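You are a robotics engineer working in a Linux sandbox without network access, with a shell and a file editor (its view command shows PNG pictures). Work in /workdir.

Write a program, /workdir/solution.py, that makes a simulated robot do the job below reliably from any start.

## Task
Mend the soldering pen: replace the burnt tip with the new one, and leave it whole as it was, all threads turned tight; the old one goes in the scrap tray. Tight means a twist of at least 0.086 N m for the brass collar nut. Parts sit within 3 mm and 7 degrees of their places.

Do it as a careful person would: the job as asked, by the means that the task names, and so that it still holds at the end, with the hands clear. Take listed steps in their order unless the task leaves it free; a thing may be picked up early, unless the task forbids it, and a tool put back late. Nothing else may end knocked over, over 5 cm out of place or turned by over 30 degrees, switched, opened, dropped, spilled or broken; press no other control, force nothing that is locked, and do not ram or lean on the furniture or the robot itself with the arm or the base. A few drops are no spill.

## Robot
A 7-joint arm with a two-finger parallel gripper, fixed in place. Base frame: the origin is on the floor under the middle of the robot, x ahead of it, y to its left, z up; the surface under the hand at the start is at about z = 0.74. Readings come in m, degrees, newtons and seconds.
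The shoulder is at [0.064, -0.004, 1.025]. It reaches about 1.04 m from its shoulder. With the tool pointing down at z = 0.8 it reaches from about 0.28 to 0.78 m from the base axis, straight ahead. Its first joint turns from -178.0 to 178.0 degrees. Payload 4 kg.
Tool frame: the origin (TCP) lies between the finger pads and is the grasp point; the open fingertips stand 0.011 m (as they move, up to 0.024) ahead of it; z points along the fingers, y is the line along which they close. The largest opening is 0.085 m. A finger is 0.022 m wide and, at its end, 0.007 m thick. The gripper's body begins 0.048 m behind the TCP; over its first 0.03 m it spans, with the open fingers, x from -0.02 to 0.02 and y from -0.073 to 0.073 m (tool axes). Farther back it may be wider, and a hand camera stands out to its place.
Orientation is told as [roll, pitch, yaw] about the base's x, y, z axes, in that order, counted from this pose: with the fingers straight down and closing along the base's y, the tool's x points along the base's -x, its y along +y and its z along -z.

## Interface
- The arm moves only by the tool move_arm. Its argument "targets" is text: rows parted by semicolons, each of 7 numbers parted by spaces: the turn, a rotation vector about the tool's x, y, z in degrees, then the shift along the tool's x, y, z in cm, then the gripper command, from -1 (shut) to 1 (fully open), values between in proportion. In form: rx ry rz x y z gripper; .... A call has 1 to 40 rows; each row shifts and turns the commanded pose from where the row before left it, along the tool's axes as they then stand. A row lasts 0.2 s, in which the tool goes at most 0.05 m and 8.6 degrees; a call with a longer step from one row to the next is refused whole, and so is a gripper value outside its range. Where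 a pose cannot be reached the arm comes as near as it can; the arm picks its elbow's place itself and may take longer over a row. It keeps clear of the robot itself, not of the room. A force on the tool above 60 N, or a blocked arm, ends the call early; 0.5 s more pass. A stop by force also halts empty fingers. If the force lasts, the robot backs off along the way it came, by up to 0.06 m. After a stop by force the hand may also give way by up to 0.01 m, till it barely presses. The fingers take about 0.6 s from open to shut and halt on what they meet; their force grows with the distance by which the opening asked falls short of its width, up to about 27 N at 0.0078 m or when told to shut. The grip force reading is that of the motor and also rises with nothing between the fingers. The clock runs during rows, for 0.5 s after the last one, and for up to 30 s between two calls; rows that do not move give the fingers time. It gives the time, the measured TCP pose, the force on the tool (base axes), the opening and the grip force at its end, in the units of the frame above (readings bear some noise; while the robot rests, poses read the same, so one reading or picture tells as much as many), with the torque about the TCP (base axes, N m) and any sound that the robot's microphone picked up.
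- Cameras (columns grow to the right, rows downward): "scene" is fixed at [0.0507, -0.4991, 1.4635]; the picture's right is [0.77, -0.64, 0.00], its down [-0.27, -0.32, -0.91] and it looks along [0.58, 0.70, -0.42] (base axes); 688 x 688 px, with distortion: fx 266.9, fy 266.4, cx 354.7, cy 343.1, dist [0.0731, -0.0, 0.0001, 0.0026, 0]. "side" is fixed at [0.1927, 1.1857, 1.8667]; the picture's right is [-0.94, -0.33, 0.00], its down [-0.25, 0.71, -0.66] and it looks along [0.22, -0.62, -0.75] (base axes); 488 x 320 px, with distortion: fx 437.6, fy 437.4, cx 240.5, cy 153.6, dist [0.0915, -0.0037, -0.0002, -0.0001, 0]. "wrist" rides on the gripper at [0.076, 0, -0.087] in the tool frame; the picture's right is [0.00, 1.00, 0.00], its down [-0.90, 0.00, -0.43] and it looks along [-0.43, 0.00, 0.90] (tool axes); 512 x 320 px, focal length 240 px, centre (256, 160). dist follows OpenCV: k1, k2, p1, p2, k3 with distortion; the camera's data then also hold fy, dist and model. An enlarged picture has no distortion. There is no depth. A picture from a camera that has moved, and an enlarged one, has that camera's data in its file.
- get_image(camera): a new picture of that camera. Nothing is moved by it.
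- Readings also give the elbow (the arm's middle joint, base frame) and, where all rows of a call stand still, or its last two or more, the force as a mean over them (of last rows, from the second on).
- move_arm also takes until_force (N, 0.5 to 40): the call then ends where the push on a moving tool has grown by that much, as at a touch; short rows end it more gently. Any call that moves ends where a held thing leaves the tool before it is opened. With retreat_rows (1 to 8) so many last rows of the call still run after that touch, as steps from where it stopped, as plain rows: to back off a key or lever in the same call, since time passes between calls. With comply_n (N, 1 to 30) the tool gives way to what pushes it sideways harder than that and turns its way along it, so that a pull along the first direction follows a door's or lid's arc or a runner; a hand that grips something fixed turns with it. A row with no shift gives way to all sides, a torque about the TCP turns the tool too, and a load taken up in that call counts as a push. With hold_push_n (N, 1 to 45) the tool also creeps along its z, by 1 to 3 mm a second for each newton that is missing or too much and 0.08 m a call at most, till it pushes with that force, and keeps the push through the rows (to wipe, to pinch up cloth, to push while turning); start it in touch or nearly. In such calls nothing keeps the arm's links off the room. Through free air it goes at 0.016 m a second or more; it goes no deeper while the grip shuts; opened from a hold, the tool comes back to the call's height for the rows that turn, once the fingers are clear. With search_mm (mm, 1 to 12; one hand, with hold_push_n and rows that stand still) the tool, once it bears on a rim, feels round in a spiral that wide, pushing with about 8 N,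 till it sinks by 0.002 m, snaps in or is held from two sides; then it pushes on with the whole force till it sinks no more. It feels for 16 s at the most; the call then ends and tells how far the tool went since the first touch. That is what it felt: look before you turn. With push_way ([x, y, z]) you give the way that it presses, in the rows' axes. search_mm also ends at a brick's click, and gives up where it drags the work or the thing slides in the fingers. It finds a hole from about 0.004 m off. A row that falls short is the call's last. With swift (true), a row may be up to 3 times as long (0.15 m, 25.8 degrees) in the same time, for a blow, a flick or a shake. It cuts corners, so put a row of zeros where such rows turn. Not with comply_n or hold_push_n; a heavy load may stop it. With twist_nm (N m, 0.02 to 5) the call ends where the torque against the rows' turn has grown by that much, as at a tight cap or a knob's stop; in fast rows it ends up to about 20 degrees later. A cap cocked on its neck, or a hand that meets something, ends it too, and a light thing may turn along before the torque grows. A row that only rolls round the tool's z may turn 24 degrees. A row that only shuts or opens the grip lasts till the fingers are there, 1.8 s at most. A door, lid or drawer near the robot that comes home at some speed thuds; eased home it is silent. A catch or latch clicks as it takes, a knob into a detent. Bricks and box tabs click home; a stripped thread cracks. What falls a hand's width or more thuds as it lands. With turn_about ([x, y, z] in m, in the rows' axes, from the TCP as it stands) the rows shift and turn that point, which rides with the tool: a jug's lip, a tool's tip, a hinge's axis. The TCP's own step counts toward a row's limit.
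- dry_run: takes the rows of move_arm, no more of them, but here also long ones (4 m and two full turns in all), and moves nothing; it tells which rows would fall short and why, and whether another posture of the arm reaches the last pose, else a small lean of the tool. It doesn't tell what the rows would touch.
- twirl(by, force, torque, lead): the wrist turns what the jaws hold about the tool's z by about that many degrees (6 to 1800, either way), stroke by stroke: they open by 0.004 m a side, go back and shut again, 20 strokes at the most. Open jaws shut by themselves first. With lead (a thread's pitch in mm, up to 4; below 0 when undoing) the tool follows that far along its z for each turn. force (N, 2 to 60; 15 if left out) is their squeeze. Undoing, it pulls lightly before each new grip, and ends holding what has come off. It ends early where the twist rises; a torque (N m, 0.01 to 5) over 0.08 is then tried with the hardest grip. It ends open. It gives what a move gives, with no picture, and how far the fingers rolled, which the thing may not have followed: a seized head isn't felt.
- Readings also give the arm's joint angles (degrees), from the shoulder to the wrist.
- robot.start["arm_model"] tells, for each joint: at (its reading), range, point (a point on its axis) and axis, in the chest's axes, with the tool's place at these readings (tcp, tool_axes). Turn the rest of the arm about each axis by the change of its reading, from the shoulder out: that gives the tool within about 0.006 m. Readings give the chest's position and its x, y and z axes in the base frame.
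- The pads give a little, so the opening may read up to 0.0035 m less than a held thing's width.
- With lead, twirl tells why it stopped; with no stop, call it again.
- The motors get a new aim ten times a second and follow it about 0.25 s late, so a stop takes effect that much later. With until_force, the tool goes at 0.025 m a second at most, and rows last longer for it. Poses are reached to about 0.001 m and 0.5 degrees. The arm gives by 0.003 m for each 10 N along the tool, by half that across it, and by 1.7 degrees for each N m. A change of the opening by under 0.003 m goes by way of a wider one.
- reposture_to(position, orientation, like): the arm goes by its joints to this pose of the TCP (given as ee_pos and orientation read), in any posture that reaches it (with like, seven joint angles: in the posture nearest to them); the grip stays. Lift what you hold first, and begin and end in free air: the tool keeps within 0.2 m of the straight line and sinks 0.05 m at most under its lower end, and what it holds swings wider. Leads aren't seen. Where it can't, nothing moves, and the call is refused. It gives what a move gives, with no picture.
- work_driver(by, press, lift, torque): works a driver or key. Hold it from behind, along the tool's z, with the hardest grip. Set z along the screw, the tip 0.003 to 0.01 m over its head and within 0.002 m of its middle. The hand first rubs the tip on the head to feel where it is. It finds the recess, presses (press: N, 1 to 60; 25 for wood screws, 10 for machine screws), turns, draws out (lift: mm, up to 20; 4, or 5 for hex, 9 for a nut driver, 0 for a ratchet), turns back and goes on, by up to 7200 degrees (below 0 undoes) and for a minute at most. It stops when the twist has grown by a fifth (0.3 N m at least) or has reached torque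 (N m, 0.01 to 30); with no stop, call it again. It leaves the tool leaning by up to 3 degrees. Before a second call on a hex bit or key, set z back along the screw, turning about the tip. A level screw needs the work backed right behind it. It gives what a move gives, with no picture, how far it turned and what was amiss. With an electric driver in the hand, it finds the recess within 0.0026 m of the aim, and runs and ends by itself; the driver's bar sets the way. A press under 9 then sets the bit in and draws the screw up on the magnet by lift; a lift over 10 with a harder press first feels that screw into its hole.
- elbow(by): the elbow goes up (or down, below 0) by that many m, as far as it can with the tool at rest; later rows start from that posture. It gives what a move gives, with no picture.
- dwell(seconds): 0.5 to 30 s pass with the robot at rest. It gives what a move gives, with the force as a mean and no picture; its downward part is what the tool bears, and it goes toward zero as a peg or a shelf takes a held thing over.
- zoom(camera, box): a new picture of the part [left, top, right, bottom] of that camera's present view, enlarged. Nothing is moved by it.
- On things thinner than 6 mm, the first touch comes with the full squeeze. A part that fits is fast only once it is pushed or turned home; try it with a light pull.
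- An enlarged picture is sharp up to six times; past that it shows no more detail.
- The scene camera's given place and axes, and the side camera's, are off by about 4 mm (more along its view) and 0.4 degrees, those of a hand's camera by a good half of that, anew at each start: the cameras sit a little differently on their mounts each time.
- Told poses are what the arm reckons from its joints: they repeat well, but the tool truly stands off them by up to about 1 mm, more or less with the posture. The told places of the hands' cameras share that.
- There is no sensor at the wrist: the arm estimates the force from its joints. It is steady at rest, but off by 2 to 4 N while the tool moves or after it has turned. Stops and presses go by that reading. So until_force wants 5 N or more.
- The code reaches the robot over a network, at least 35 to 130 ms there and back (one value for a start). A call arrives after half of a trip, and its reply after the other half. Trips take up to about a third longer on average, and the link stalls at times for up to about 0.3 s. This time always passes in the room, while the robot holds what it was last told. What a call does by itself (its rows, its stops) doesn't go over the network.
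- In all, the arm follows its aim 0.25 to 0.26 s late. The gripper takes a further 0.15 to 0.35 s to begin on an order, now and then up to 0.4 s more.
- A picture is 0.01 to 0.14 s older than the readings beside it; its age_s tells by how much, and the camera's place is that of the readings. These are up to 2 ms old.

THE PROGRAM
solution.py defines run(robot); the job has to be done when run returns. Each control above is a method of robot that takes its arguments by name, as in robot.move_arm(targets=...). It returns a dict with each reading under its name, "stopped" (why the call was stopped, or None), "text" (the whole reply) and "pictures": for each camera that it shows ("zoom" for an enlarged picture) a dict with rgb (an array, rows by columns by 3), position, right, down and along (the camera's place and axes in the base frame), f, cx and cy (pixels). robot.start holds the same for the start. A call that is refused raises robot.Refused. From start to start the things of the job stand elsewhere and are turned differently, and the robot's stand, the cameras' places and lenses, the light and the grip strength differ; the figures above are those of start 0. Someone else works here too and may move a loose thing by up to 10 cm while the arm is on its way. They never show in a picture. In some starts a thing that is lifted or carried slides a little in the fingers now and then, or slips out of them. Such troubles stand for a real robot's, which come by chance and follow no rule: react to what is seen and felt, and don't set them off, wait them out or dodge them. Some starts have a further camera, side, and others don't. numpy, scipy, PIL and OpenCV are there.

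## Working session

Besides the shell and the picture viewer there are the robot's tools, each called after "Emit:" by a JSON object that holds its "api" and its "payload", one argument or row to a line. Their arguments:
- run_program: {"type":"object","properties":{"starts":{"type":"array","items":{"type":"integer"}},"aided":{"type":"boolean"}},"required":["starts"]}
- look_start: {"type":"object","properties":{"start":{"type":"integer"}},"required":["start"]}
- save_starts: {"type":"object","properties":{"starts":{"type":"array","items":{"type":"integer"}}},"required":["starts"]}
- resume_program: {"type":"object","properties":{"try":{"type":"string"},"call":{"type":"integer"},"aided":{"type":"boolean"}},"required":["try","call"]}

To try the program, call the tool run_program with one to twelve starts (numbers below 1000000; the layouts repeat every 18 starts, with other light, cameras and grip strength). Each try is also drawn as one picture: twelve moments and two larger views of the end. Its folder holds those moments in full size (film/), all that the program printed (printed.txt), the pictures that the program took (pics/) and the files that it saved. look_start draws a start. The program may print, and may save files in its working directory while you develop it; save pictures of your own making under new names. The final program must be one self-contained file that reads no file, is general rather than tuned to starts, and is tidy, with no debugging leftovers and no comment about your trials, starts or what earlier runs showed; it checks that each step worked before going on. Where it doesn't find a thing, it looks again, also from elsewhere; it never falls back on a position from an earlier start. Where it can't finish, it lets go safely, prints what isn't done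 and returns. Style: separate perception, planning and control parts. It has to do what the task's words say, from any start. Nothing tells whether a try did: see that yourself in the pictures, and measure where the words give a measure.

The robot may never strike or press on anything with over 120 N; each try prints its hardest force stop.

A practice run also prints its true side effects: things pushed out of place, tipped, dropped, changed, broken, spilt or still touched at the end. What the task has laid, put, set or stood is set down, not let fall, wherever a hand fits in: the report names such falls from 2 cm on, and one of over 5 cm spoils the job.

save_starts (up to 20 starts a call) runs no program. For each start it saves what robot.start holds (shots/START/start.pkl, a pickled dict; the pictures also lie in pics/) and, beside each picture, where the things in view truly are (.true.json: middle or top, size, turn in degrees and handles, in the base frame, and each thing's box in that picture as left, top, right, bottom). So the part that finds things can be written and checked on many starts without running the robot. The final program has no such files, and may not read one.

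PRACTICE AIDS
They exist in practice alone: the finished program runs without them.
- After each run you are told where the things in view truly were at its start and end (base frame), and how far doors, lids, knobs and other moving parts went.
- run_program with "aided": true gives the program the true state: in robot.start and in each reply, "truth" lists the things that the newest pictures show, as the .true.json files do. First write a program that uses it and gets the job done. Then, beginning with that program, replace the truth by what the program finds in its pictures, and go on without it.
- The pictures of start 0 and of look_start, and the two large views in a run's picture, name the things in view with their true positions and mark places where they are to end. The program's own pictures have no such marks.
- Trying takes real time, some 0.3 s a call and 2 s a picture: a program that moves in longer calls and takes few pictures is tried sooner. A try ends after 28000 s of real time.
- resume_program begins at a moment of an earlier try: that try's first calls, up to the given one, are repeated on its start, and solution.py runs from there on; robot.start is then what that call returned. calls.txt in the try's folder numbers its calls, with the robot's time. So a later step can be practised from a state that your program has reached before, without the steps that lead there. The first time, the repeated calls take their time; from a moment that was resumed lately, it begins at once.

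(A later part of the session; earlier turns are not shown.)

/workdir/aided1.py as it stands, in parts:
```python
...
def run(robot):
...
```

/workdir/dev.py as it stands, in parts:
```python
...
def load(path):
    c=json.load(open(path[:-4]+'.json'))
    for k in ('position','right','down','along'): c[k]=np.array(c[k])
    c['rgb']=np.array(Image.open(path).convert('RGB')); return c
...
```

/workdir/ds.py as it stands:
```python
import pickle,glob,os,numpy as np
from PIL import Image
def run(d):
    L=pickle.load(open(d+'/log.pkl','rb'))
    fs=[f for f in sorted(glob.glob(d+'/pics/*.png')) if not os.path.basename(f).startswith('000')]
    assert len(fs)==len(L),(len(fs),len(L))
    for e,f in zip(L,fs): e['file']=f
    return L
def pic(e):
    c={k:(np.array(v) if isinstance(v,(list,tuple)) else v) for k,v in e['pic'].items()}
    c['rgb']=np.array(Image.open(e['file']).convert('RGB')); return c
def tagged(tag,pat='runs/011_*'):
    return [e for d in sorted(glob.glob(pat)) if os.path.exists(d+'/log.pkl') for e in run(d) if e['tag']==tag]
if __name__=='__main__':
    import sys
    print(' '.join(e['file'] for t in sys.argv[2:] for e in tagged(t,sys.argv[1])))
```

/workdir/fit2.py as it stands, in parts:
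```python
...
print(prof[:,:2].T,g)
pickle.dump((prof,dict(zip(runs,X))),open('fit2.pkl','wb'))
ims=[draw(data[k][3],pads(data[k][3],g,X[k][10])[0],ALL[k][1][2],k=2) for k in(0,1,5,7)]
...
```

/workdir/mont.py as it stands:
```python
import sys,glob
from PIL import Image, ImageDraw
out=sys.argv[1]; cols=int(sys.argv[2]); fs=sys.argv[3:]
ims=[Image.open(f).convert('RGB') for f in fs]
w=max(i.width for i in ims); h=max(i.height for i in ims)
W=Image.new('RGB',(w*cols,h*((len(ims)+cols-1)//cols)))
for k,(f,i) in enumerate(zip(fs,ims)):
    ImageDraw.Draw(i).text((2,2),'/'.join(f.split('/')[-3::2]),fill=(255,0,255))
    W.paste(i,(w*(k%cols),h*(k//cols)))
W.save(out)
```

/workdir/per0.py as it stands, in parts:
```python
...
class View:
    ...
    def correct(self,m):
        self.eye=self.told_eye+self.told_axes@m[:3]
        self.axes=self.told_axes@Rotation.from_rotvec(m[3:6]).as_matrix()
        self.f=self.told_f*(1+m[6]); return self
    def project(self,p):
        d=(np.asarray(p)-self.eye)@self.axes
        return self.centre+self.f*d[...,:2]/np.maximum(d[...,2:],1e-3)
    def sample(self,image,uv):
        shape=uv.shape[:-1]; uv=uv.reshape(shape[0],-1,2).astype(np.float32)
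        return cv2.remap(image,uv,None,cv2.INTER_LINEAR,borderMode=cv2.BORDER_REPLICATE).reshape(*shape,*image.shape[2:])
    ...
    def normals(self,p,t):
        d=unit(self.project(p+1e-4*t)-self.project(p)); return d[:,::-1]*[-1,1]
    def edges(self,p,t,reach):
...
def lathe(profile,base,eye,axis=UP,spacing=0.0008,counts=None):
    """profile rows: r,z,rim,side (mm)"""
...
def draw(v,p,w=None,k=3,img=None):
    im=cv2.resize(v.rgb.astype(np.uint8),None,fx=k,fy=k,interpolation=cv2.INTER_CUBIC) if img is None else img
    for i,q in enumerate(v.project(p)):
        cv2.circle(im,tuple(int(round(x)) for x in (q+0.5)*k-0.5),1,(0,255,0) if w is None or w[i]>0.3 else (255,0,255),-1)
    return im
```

View /tmp/m.png

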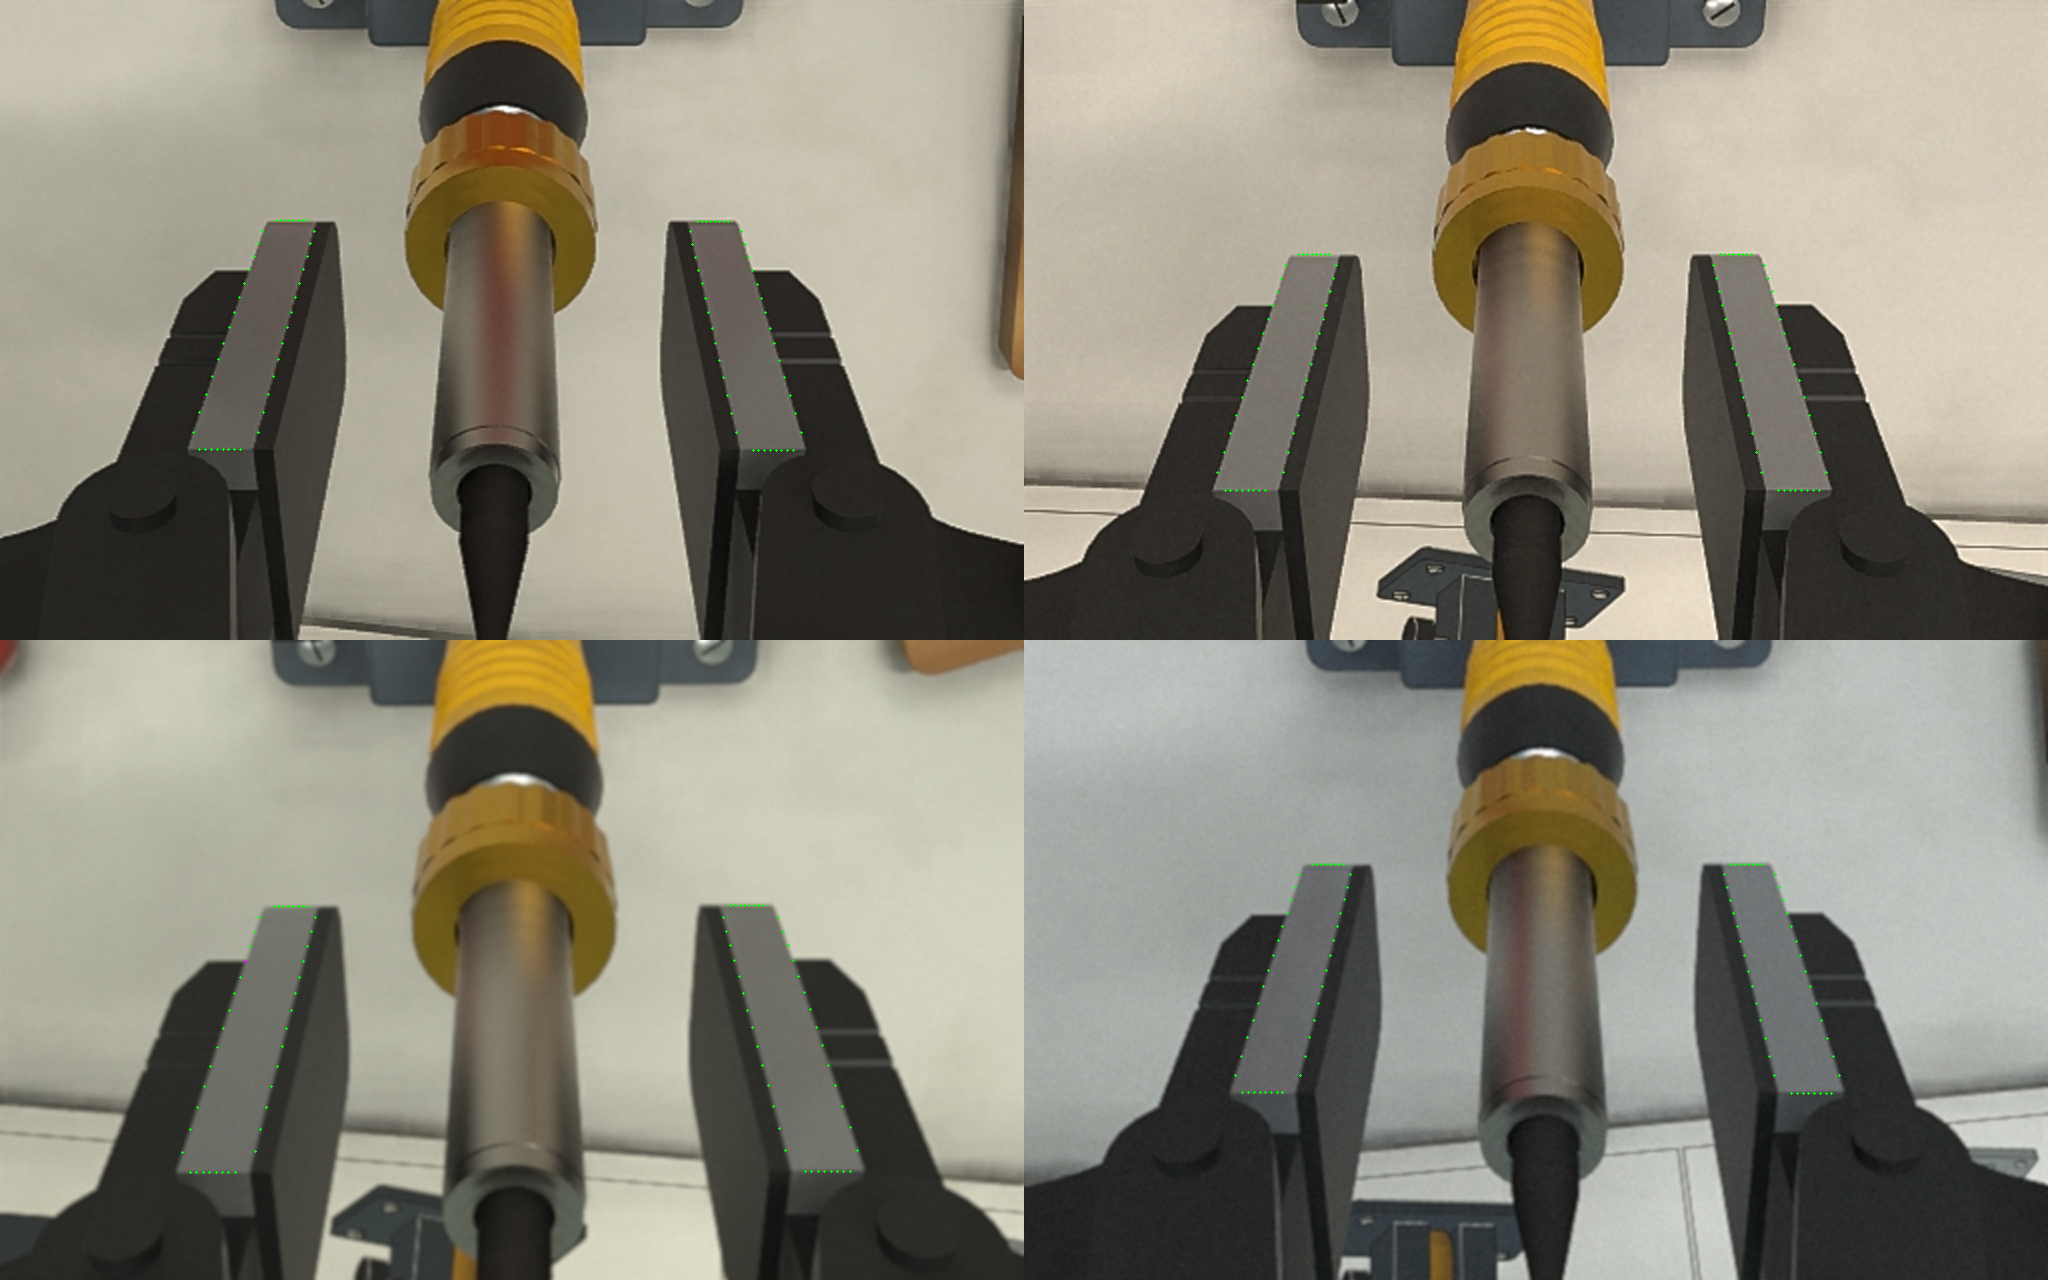

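```bash
cd /workdir && python3 - <<'E'
import pickle,numpy as np
from scipy.spatial.transform import Rotation
np.set_printoptions(precision=2,suppress=True,linewidth=200)
R0=np.diag([-1.,1,-1])
for s in range(18):
    st=pickle.load(open(f'shots/{s}/start.pkl','rb')); c=st['pictures']['wrist']
    R=Rotation.from_euler('xyz',st['orientation'],degrees=True).as_matrix()@R0
    ax=np.array([c[k] for k in('right','down','along')]).T
    print(s,st['orientation'],ax.T@(np.array(st['ee_pos'])-c['position'])*1e3,(ax.T@R)[2]*1e3,c['f'],c['rgb'].shape)
print({k:v for k,v in st.items() if k not in('pictures','text')})
E
python3 mont.py /tmp/m.png 4 $(python3 ds.py 'runs/011_start[1367]' tray tray_done new_far old_pre)
```

```text
0 [0.0, 0.0, 0.0] [ -0.23  30.84 110.52] [-431.4    2.3  902.2] 239.7 (320, 512, 3)
1 [0.0, 0.0, 0.0] [  0.04  31.3  110.82] [-429.9    0.7  902.9] 239.7 (320, 512, 3)
2 [0.0, 0.0, 0.0] [  0.09  31.39 110.93] [-430.6    0.5  902.5] 239.7 (320, 512, 3)
3 [0.0, 0.0, 0.0] [ -0.31  31.23 110.78] [-429.8   -0.1  903. ] 239.7 (320, 512, 3)
4 [0.0, 0.0, 0.0] [ -0.19  30.65 110.83] [-430.9    0.3  902.5] 239.7 (320, 512, 3)
5 [0.0, 0.0, 0.0] [  0.33  31.35 110.66] [-429.1   -0.9  903.3] 239.7 (320, 512, 3)
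6 [0.0, 0.0, 0.0] [  0.03  31.3  110.97] [-430.3    1.2  902.7] 239.7 (320, 512, 3)
7 [0.0, 0.0, -0.1] [ -0.05  30.96 110.42] [-429.7     0.45  903.  ] 239.7 (320, 512, 3)
8 [0.0, 0.0, -0.1] [  0.28  31.26 110.76] [-430.6     0.55  902.6 ] 239.7 (320, 512, 3)
9 [0.0, 0.0, 0.0] [  0.42  30.97 110.83] [-431.8   -1.9  901.9] 239.7 (320, 512, 3)
10 [-0.1, 0.1, 0.1] [  0.04  30.76 110.49] [-430.68    1.73  902.45] 239.7 (320, 512, 3)
11 [0.0, 0.0, -0.2] [ -0.49  31.33 110.88] [-430.4    0.4  902.6] 239.7 (320, 512, 3)
12 [0.0, 0.0, 0.0] [ -0.21  31.26 111.05] [-431.4    2.3  902.2] 239.7 (320, 512, 3)
13 [0.0, 0.0, 0.0] [ -0.37  31.27 110.61] [-429.    -0.4  903.3] 239.7 (320, 512, 3)
14 [0.0, 0.0, 0.0] [ -0.27  30.62 110.54] [-430.4    1.4  902.7] 239.7 (320, 512, 3)
15 [0.0, 0.0, -0.1] [ -0.14  31.62 110.63] [-429.8     0.65  902.9 ] 239.7 (320, 512, 3)
16 [0.0, 0.0, 0.0] [  0.8   30.87 110.81] [-430.8   -2.5  902.4] 239.7 (320, 512, 3)
17 [0.0, 0.0, 0.0] [ -0.26  30.95 110.63] [-430.9    1.2  902.4] 239.7 (320, 512, 3)
{'stopped': None, 't': 0.0, 'ee_pos': [0.3563, 0.1221, 1.2256], 'orientation': [0.0, 0.0, 0.0], 'ft_force': [0.0, 0.0, 0.0], 'ft_torque': [0.0, 0.0, 0.0], 'grip_width': 0.0852, 'grip_force': 0.0, 'joint angles': [17.0, 2.8, -5.5, 70.6, 0.3, 106.6, 157.5], 'elbow': [0.08, 0.0012, 1.4448], 'chest position': [-0.0001, 0.0, 1.0248], 'chest axes': [[1.0, -0.0002, 0.0], [0.0002, 1.0, 0.0], [0.0, 0.0, 1.0]], 'arm_model': {'at': [17.04, 2.77, -5.53, 70.61, 0.26, 106.58, 157.51], 'range': [[-175.0, 175.0], [-126.0, 126.0], [-175.0, 175.0], [2.0, 145.0], [-175.0, 175.0], [-117.0, 117.0], [-175.0, 175.0]], 'point': [[0.06, 0.0, -0.1284], [0.0616, -0.0051, 0.0], [0.0732, -0.0083, 0.2101], [0.0804, 0.0006, 0.4203], [0.2625, 0.0829, 0.48], [0.3563, 0.1218, 0.5103], [0.3563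, 0.1221, 0.3428]], 'axis': [[0.0, 0.0, 1.0], [-0.293, 0.9561, 0.0], [-0.0462, -0.0142, -0.9988], [-0.3836, 0.9235, 0.0047], [-0.8854, -0.3664, -0.2862], [-0.3824, 0.924, 0.0003], [-0.0006, -0.0006, 1.0]], 'slides': [False, False, False, False, False, False, False], 'tcp': [0.3564, 0.1222, 0.2008], 'tool_axes': [[-1.0, 0.0001, -0.0006], [0.0001, 1.0, 0.0006], [0.0006, 0.0006, -1.0]]}}
```

View /tmp/m.png

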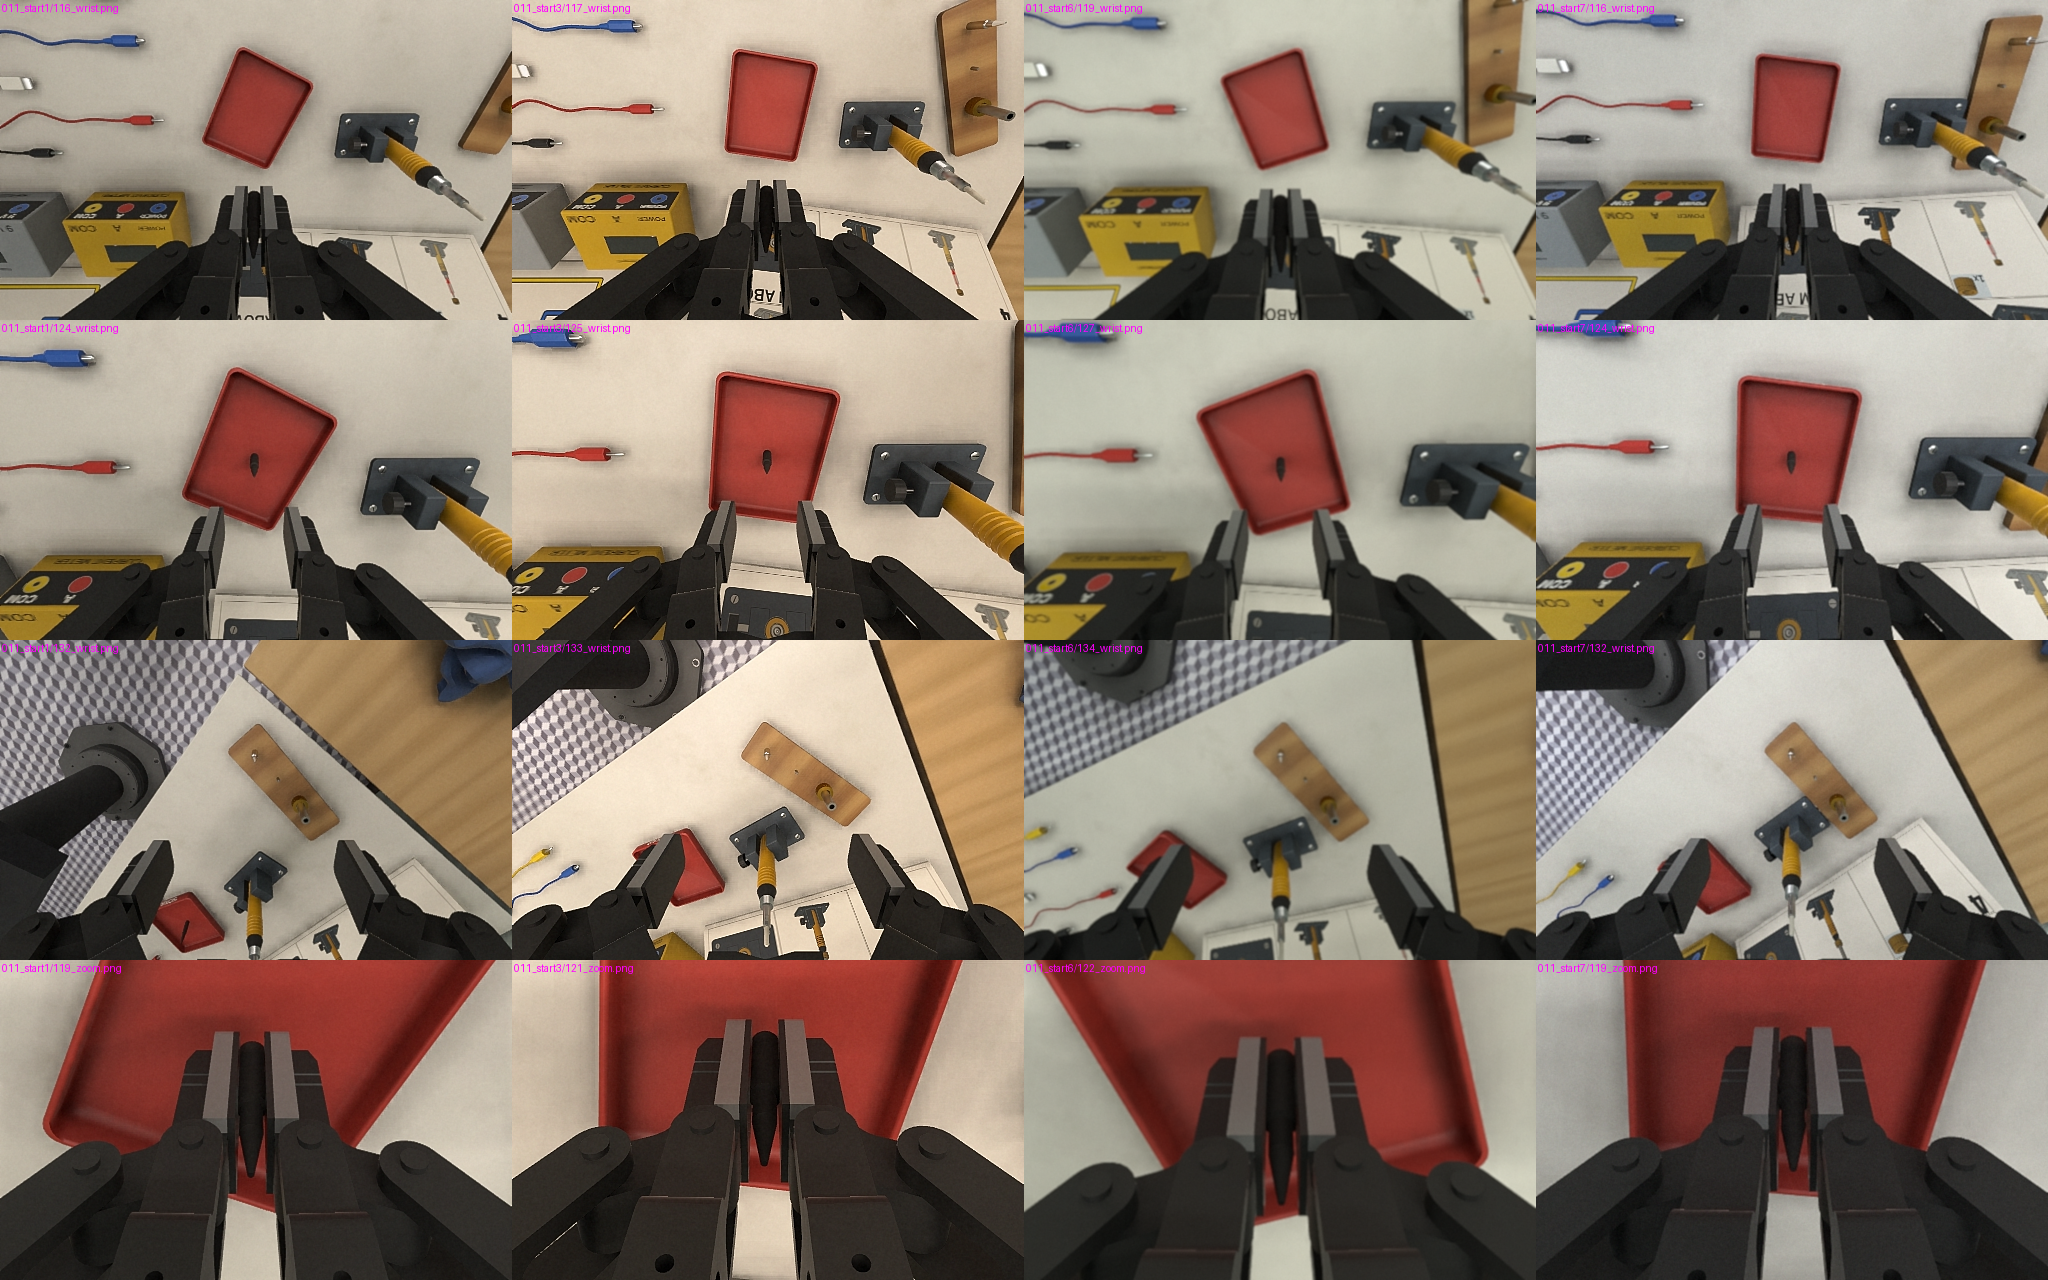

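```bash
cd /workdir && python3 - <<'E'
import pickle,numpy as np,ds,glob
from scipy.spatial.transform import Rotation
np.set_printoptions(precision=2,suppress=True,linewidth=200)
R0=np.diag([-1.,1,-1])
def m(c,r):
    R=Rotation.from_euler('xyz',r['orientation'],degrees=True).as_matrix()@R0
    ax=np.array([c[k] for k in('right','down','along')]).T; M=ax.T@R
    return np.r_[ax.T@(np.array(r['ee_pos'])-c['position'])*1e3,M[2,0]*1e3,M[2,1]*1e3,M[1,1]*1e3]
for d in sorted(glob.glob('runs/011_*')):
    s=int(d.split('start')[1]); st=pickle.load(open(f'shots/{s}/start.pkl','rb'))
    A=np.array([m(e['pic'],e['r']) for e in ds.run(d)])
    print(s,m(st['pictures']['wrist'],st),np.median(A,0),A.std(0),1.48*np.median(abs(A-np.median(A,0)),0))
L=ds.run('runs/011_start9')
for e in L[:24]: print(e['tag'],m(e['pic'],e['r']))
E
```

```text
0 [  -0.23   30.84  110.52 -431.4     2.3    -0.6 ] [  -0.41   30.82  110.76 -430.96    2.5    -0.36] [0.18 0.37 0.23 1.88 1.15 0.87] [0.17 0.24 0.22 1.33 1.12 0.69]
1 [   0.04   31.3   110.82 -429.9     0.7    -0.9 ] [  -0.02   31.37  110.71 -429.74    0.8    -0.35] [0.22 0.29 0.29 0.64 0.72 0.68] [0.3  0.25 0.28 0.65 0.75 0.63]
13 [  -0.37   31.27  110.61 -429.     -0.4     0.3 ] [  -0.09   31.2   110.77 -429.99   -0.32    0.03] [0.25 0.2  0.24 0.81 0.77 0.82] [0.27 0.21 0.22 0.79 0.83 0.76]
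2 [   0.09   31.39  110.93 -430.6     0.5    -1.4 ] [   0.03   31.16  110.89 -430.78    0.16   -0.08] [0.2  0.22 0.23 0.57 0.73 0.66] [0.2  0.16 0.22 0.41 0.35 0.62]
3 [  -0.31   31.23  110.78 -429.8    -0.1     0.8 ] [  -0.18   31.22  110.69 -430.08   -0.18    1.36] [0.23 0.23 0.25 0.83 1.1  0.68] [0.24 0.15 0.21 0.8  0.76 0.53]
6 [   0.03   31.3   110.97 -430.3     1.2    -1.8 ] [   0.15   31.26  110.77 -429.49    0.98   -0.8 ] [0.23 0.23 0.19 0.73 0.95 0.6 ] [0.21 0.26 0.14 0.58 0.67 0.57]
7 [  -0.05   30.96  110.42 -429.7     0.45    0.88] [  -0.06   31.02  110.58 -429.99   -0.12    0.11] [0.26 0.24 0.27 0.65 0.78 0.61] [0.22 0.23 0.23 0.68 0.95 0.67]
9 [   0.42   30.97  110.83 -431.8    -1.9    -0.1 ] [   0.25   30.77  110.69 -432.47   -2.     -0.15] [0.29 0.29 0.25 1.03 1.89 1.15] [0.36 0.33 0.21 1.   1.85 1.32]
over [   0.47   31.05  110.68 -432.85   -2.7     0.6 ]
pen_far [   0.73   30.84  110.67 -431.8    -2.     -0.4 ]
fl [   0.73   30.83  110.67 -431.9    -2.     -0.4 ]
fr [   0.74   30.82  110.66 -431.9    -2.     -0.4 ]
pen-90 [  -0.25   30.55  110.78 -432.47    0.62   -2.83]
pen-175 [  -0.39   31.18  110.66 -428.33    2.35   -0.72]
pen-90 [  -0.4    30.35  110.47 -432.96    0.93   -0.2 ]
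pen0 [   0.17   30.61  110.58 -431.25   -2.49   -0.59]
pens-0.03 [   0.5    30.37  110.51 -433.23   -3.32    0.77]
pens0.03 [   0.67   31.44  110.74 -431.53   -2.13    0.45]
nut_tight [   0.36   30.89  110.48 -432.74   -2.87    0.72]
nut_loose [   0.21   30.63  110.43 -431.6    -2.44    0.56]
bar_grip [   0.19   30.59  110.52 -431.6    -2.34    0.66]
bar_up [   0.4    31.09  110.57 -431.9    -2.81    1.31]
bar_rest [   0.01   30.57  110.24 -432.59    1.29    0.37]
bar_carry [   0.     30.7   109.98 -432.57    1.19    1.  ]
peg-0.03 [  -0.04   30.53  110.73 -433.58    0.67   -1.62]
pegfull-0.03 [  -0.     30.45  110.69 -433.65    0.55   -1.72]
peg0.03 [  -0.06   30.99  110.92 -433.28    2.68   -1.39]
pegfull0.03 [  -0.09   31.26  111.59 -433.2     3.53   -1.71]
bar_pre [   0.23   30.43  110.74 -433.06    1.04   -0.1 ]
bar_set [  -0.13   30.62  110.6  -432.56    1.17   -0.7 ]
old [   0.51   31.4   110.38 -431.45   -3.      1.12]
old_grip [   0.12   30.71  110.69 -431.23   -2.77    0.85]
```

```bash
cd /workdir && cat > fit3.py <<'E'
from per0 import *
import ds,glob,pickle
from PIL import Image
np.set_printoptions(precision=2,suppress=True,linewidth=200)
_,CAL=pickle.load(open('fit2.pkl','rb'))
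def coarse(v,p,t,R=18):
    uv=v.project(p); n=v.normals(p,t); im=cv2.GaussianBlur(v.smooth,(0,0),1.5)
    gx,gy=cv2.Sobel(im,-1,1,0,scale=1/8),cv2.Sobel(im,-1,0,1,scale=1/8)
    sh=np.stack(np.meshgrid(np.arange(-R,R+1,1.5),np.arange(-R,R+1,1.5)),-1).reshape(-1,2)
    q=uv[None]+sh[:,None]
    g=np.linalg.norm(v.sample(gx,q)*n[:,:1]+v.sample(gy,q)*n[:,1:],axis=-1)
    sc=np.tanh(g/0.3).mean(1); return sh[sc.argmax()],sc.max()
def fit(P0,tags,name,z,free,tie=()):
    P0=np.array(P0,float); prof=P0.copy(); D=[]
    for d in CAL:
        for e in ds.run(d):
            if e['tag'] in tags:
                v=View(ds.pic(e)).correct(CAL[d][:7]); b=np.array([*e['T'][name][0][:2],z])+CAL[d][7:10]
                p,t,s=lathe(prof,b,v.eye,spacing=0.0005); sh,sc=coarse(v,p[s],t[s]); c=p.mean(0); q=v.project(c)+sh
                dx=least_squares(lambda x:v.project(c+[*x,0])-q,[0,0]).x; D.append([v,b+[*dx,0],b])
    def mk(y):
        P=prof.copy()
        for (i,j),a in zip(free,y): P[i,j]=a
        for i in tie: P[i,1]=P[i-1,1]+.05
        return P
    for reach in(7,6,5,4,3,3):
        obs=[]
        for v,b,_ in D:
            p,t,s=lathe(prof,b,v.eye,spacing=0.0005,counts=P0); q,n,w,off=v.edges(p[s],t[s],reach); w0=w; w=w/np.hypot(1,2*off/reach)
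            b[:2]+=least_squares(lambda x:w*((v.project(p[s]+[*x,0])-q)*n).sum(1),[0,0]).x; obs.append((q,n,w,s,w0))
        def res(y):
            out=[]
            for (v,b,_),(q,n,w,s,_) in zip(D,obs):
                r=((v.project(lathe(mk(y),b,v.eye,spacing=0.0005,counts=P0)[0][s])-q)*n).sum(1)
                out.append(w*(r-n@np.linalg.lstsq(n*w[:,None],r*w,rcond=None)[0]))
            return np.concatenate(out)
        prof=mk(least_squares(res,[prof[i,j] for i,j in free],loss='cauchy',max_nfev=4).x)
    print(tags,prof[:,:2].T,np.array([b-b0 for _,b,b0 in D])[:,:2].T*1e3,sep='\n')
    return [draw(D[k][0],lathe(prof,D[k][1],D[k][0].eye,spacing=0.0005,counts=P0)[0][obs[k][3]],obs[k][4])[:,580:960] for k in (0,len(D)-3)]
TIP=[(4,0,1,1),(4,25,1,0),(2.8,26,1,1),(2.8,33,1,1),(0.7,45,1,0)]
fr=[(0,0),(1,0),(1,1),(2,0),(2,1),(3,0),(3,1),(4,0),(4,1)]
ims=fit(TIP,('new0','new0.03','new-0.03'),'new',0.75,fr)
ims+=fit(TIP,('old',),'nut',0.9,fr)[:1]
BARE=[(11.4,-45,1,0),(8.6,-34,0,0),(7.5,-33.9,1,1),(7.5,-25,1,0),(4,-24.9,1,1),(4,0,1,0),(2.5,0.1,1,1),(2.5,17,0,0),(1.3,20,1,0)]
ims+=fit(BARE,('bare',),'nut',0.9,[(0,0),(2,0),(2,1),(3,0),(3,1),(4,0),(5,0),(5,1),(6,0),(7,0),(8,0),(8,1)],(4,6))
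Image.fromarray(np.hstack(ims)).save('/tmp/m.png')
E
time python3 fit3.py; python3 mont.py /tmp/m2.png 4 $(python3 ds.py 'runs/011_start[1367]' bar0.03 nut_on nut_done done)
```

```text
('new0', 'new0.03', 'new-0.03')
[[ 3.97  4.05  2.81  2.74  0.73]
 [ 0.   24.18 25.23 32.83 45.29]]
[[ 0.25  0.39  0.54 -0.26 -0.41 -0.22 -0.04 -0.14 -0.22  0.16 -0.19 -0.29 -0.24  0.25 -0.3  -0.49 -0.26  0.19 -0.04 -0.17 -0.13]
 [-0.25 -0.29 -0.05  0.04  0.04 -0.14  0.41  0.37  0.35  0.4   0.1   0.4   0.15  0.11  0.    0.2   0.4   0.35 -0.36 -0.45 -0.32]]
('old',)
[[ 4.   4.   2.8  2.8  0.7]
 [ 0.  25.  26.  33.  45. ]]
[[ 2.78 -3.16 -4.69 -3.26  2.82 -3.63  2.45]
 [-1.47 -4.24 -4.57 -4.2  -1.88 -4.24 -2.27]]
('bare',)
[[ 11.4    8.6    7.5    7.5    4.     4.     2.5    2.5    1.3 ]
 [-45.   -34.   -33.9  -25.   -24.95   0.     0.05  17.    20.  ]]
[[-2.89  2.61 -1.52  3.2  -2.78  3.68  1.94]
 [-4.17 -2.02 -3.95 -2.13 -3.48 -2.58 -2.49]]
real	0m12.348s
user	0m13.502s
sys	0m0.390s
```

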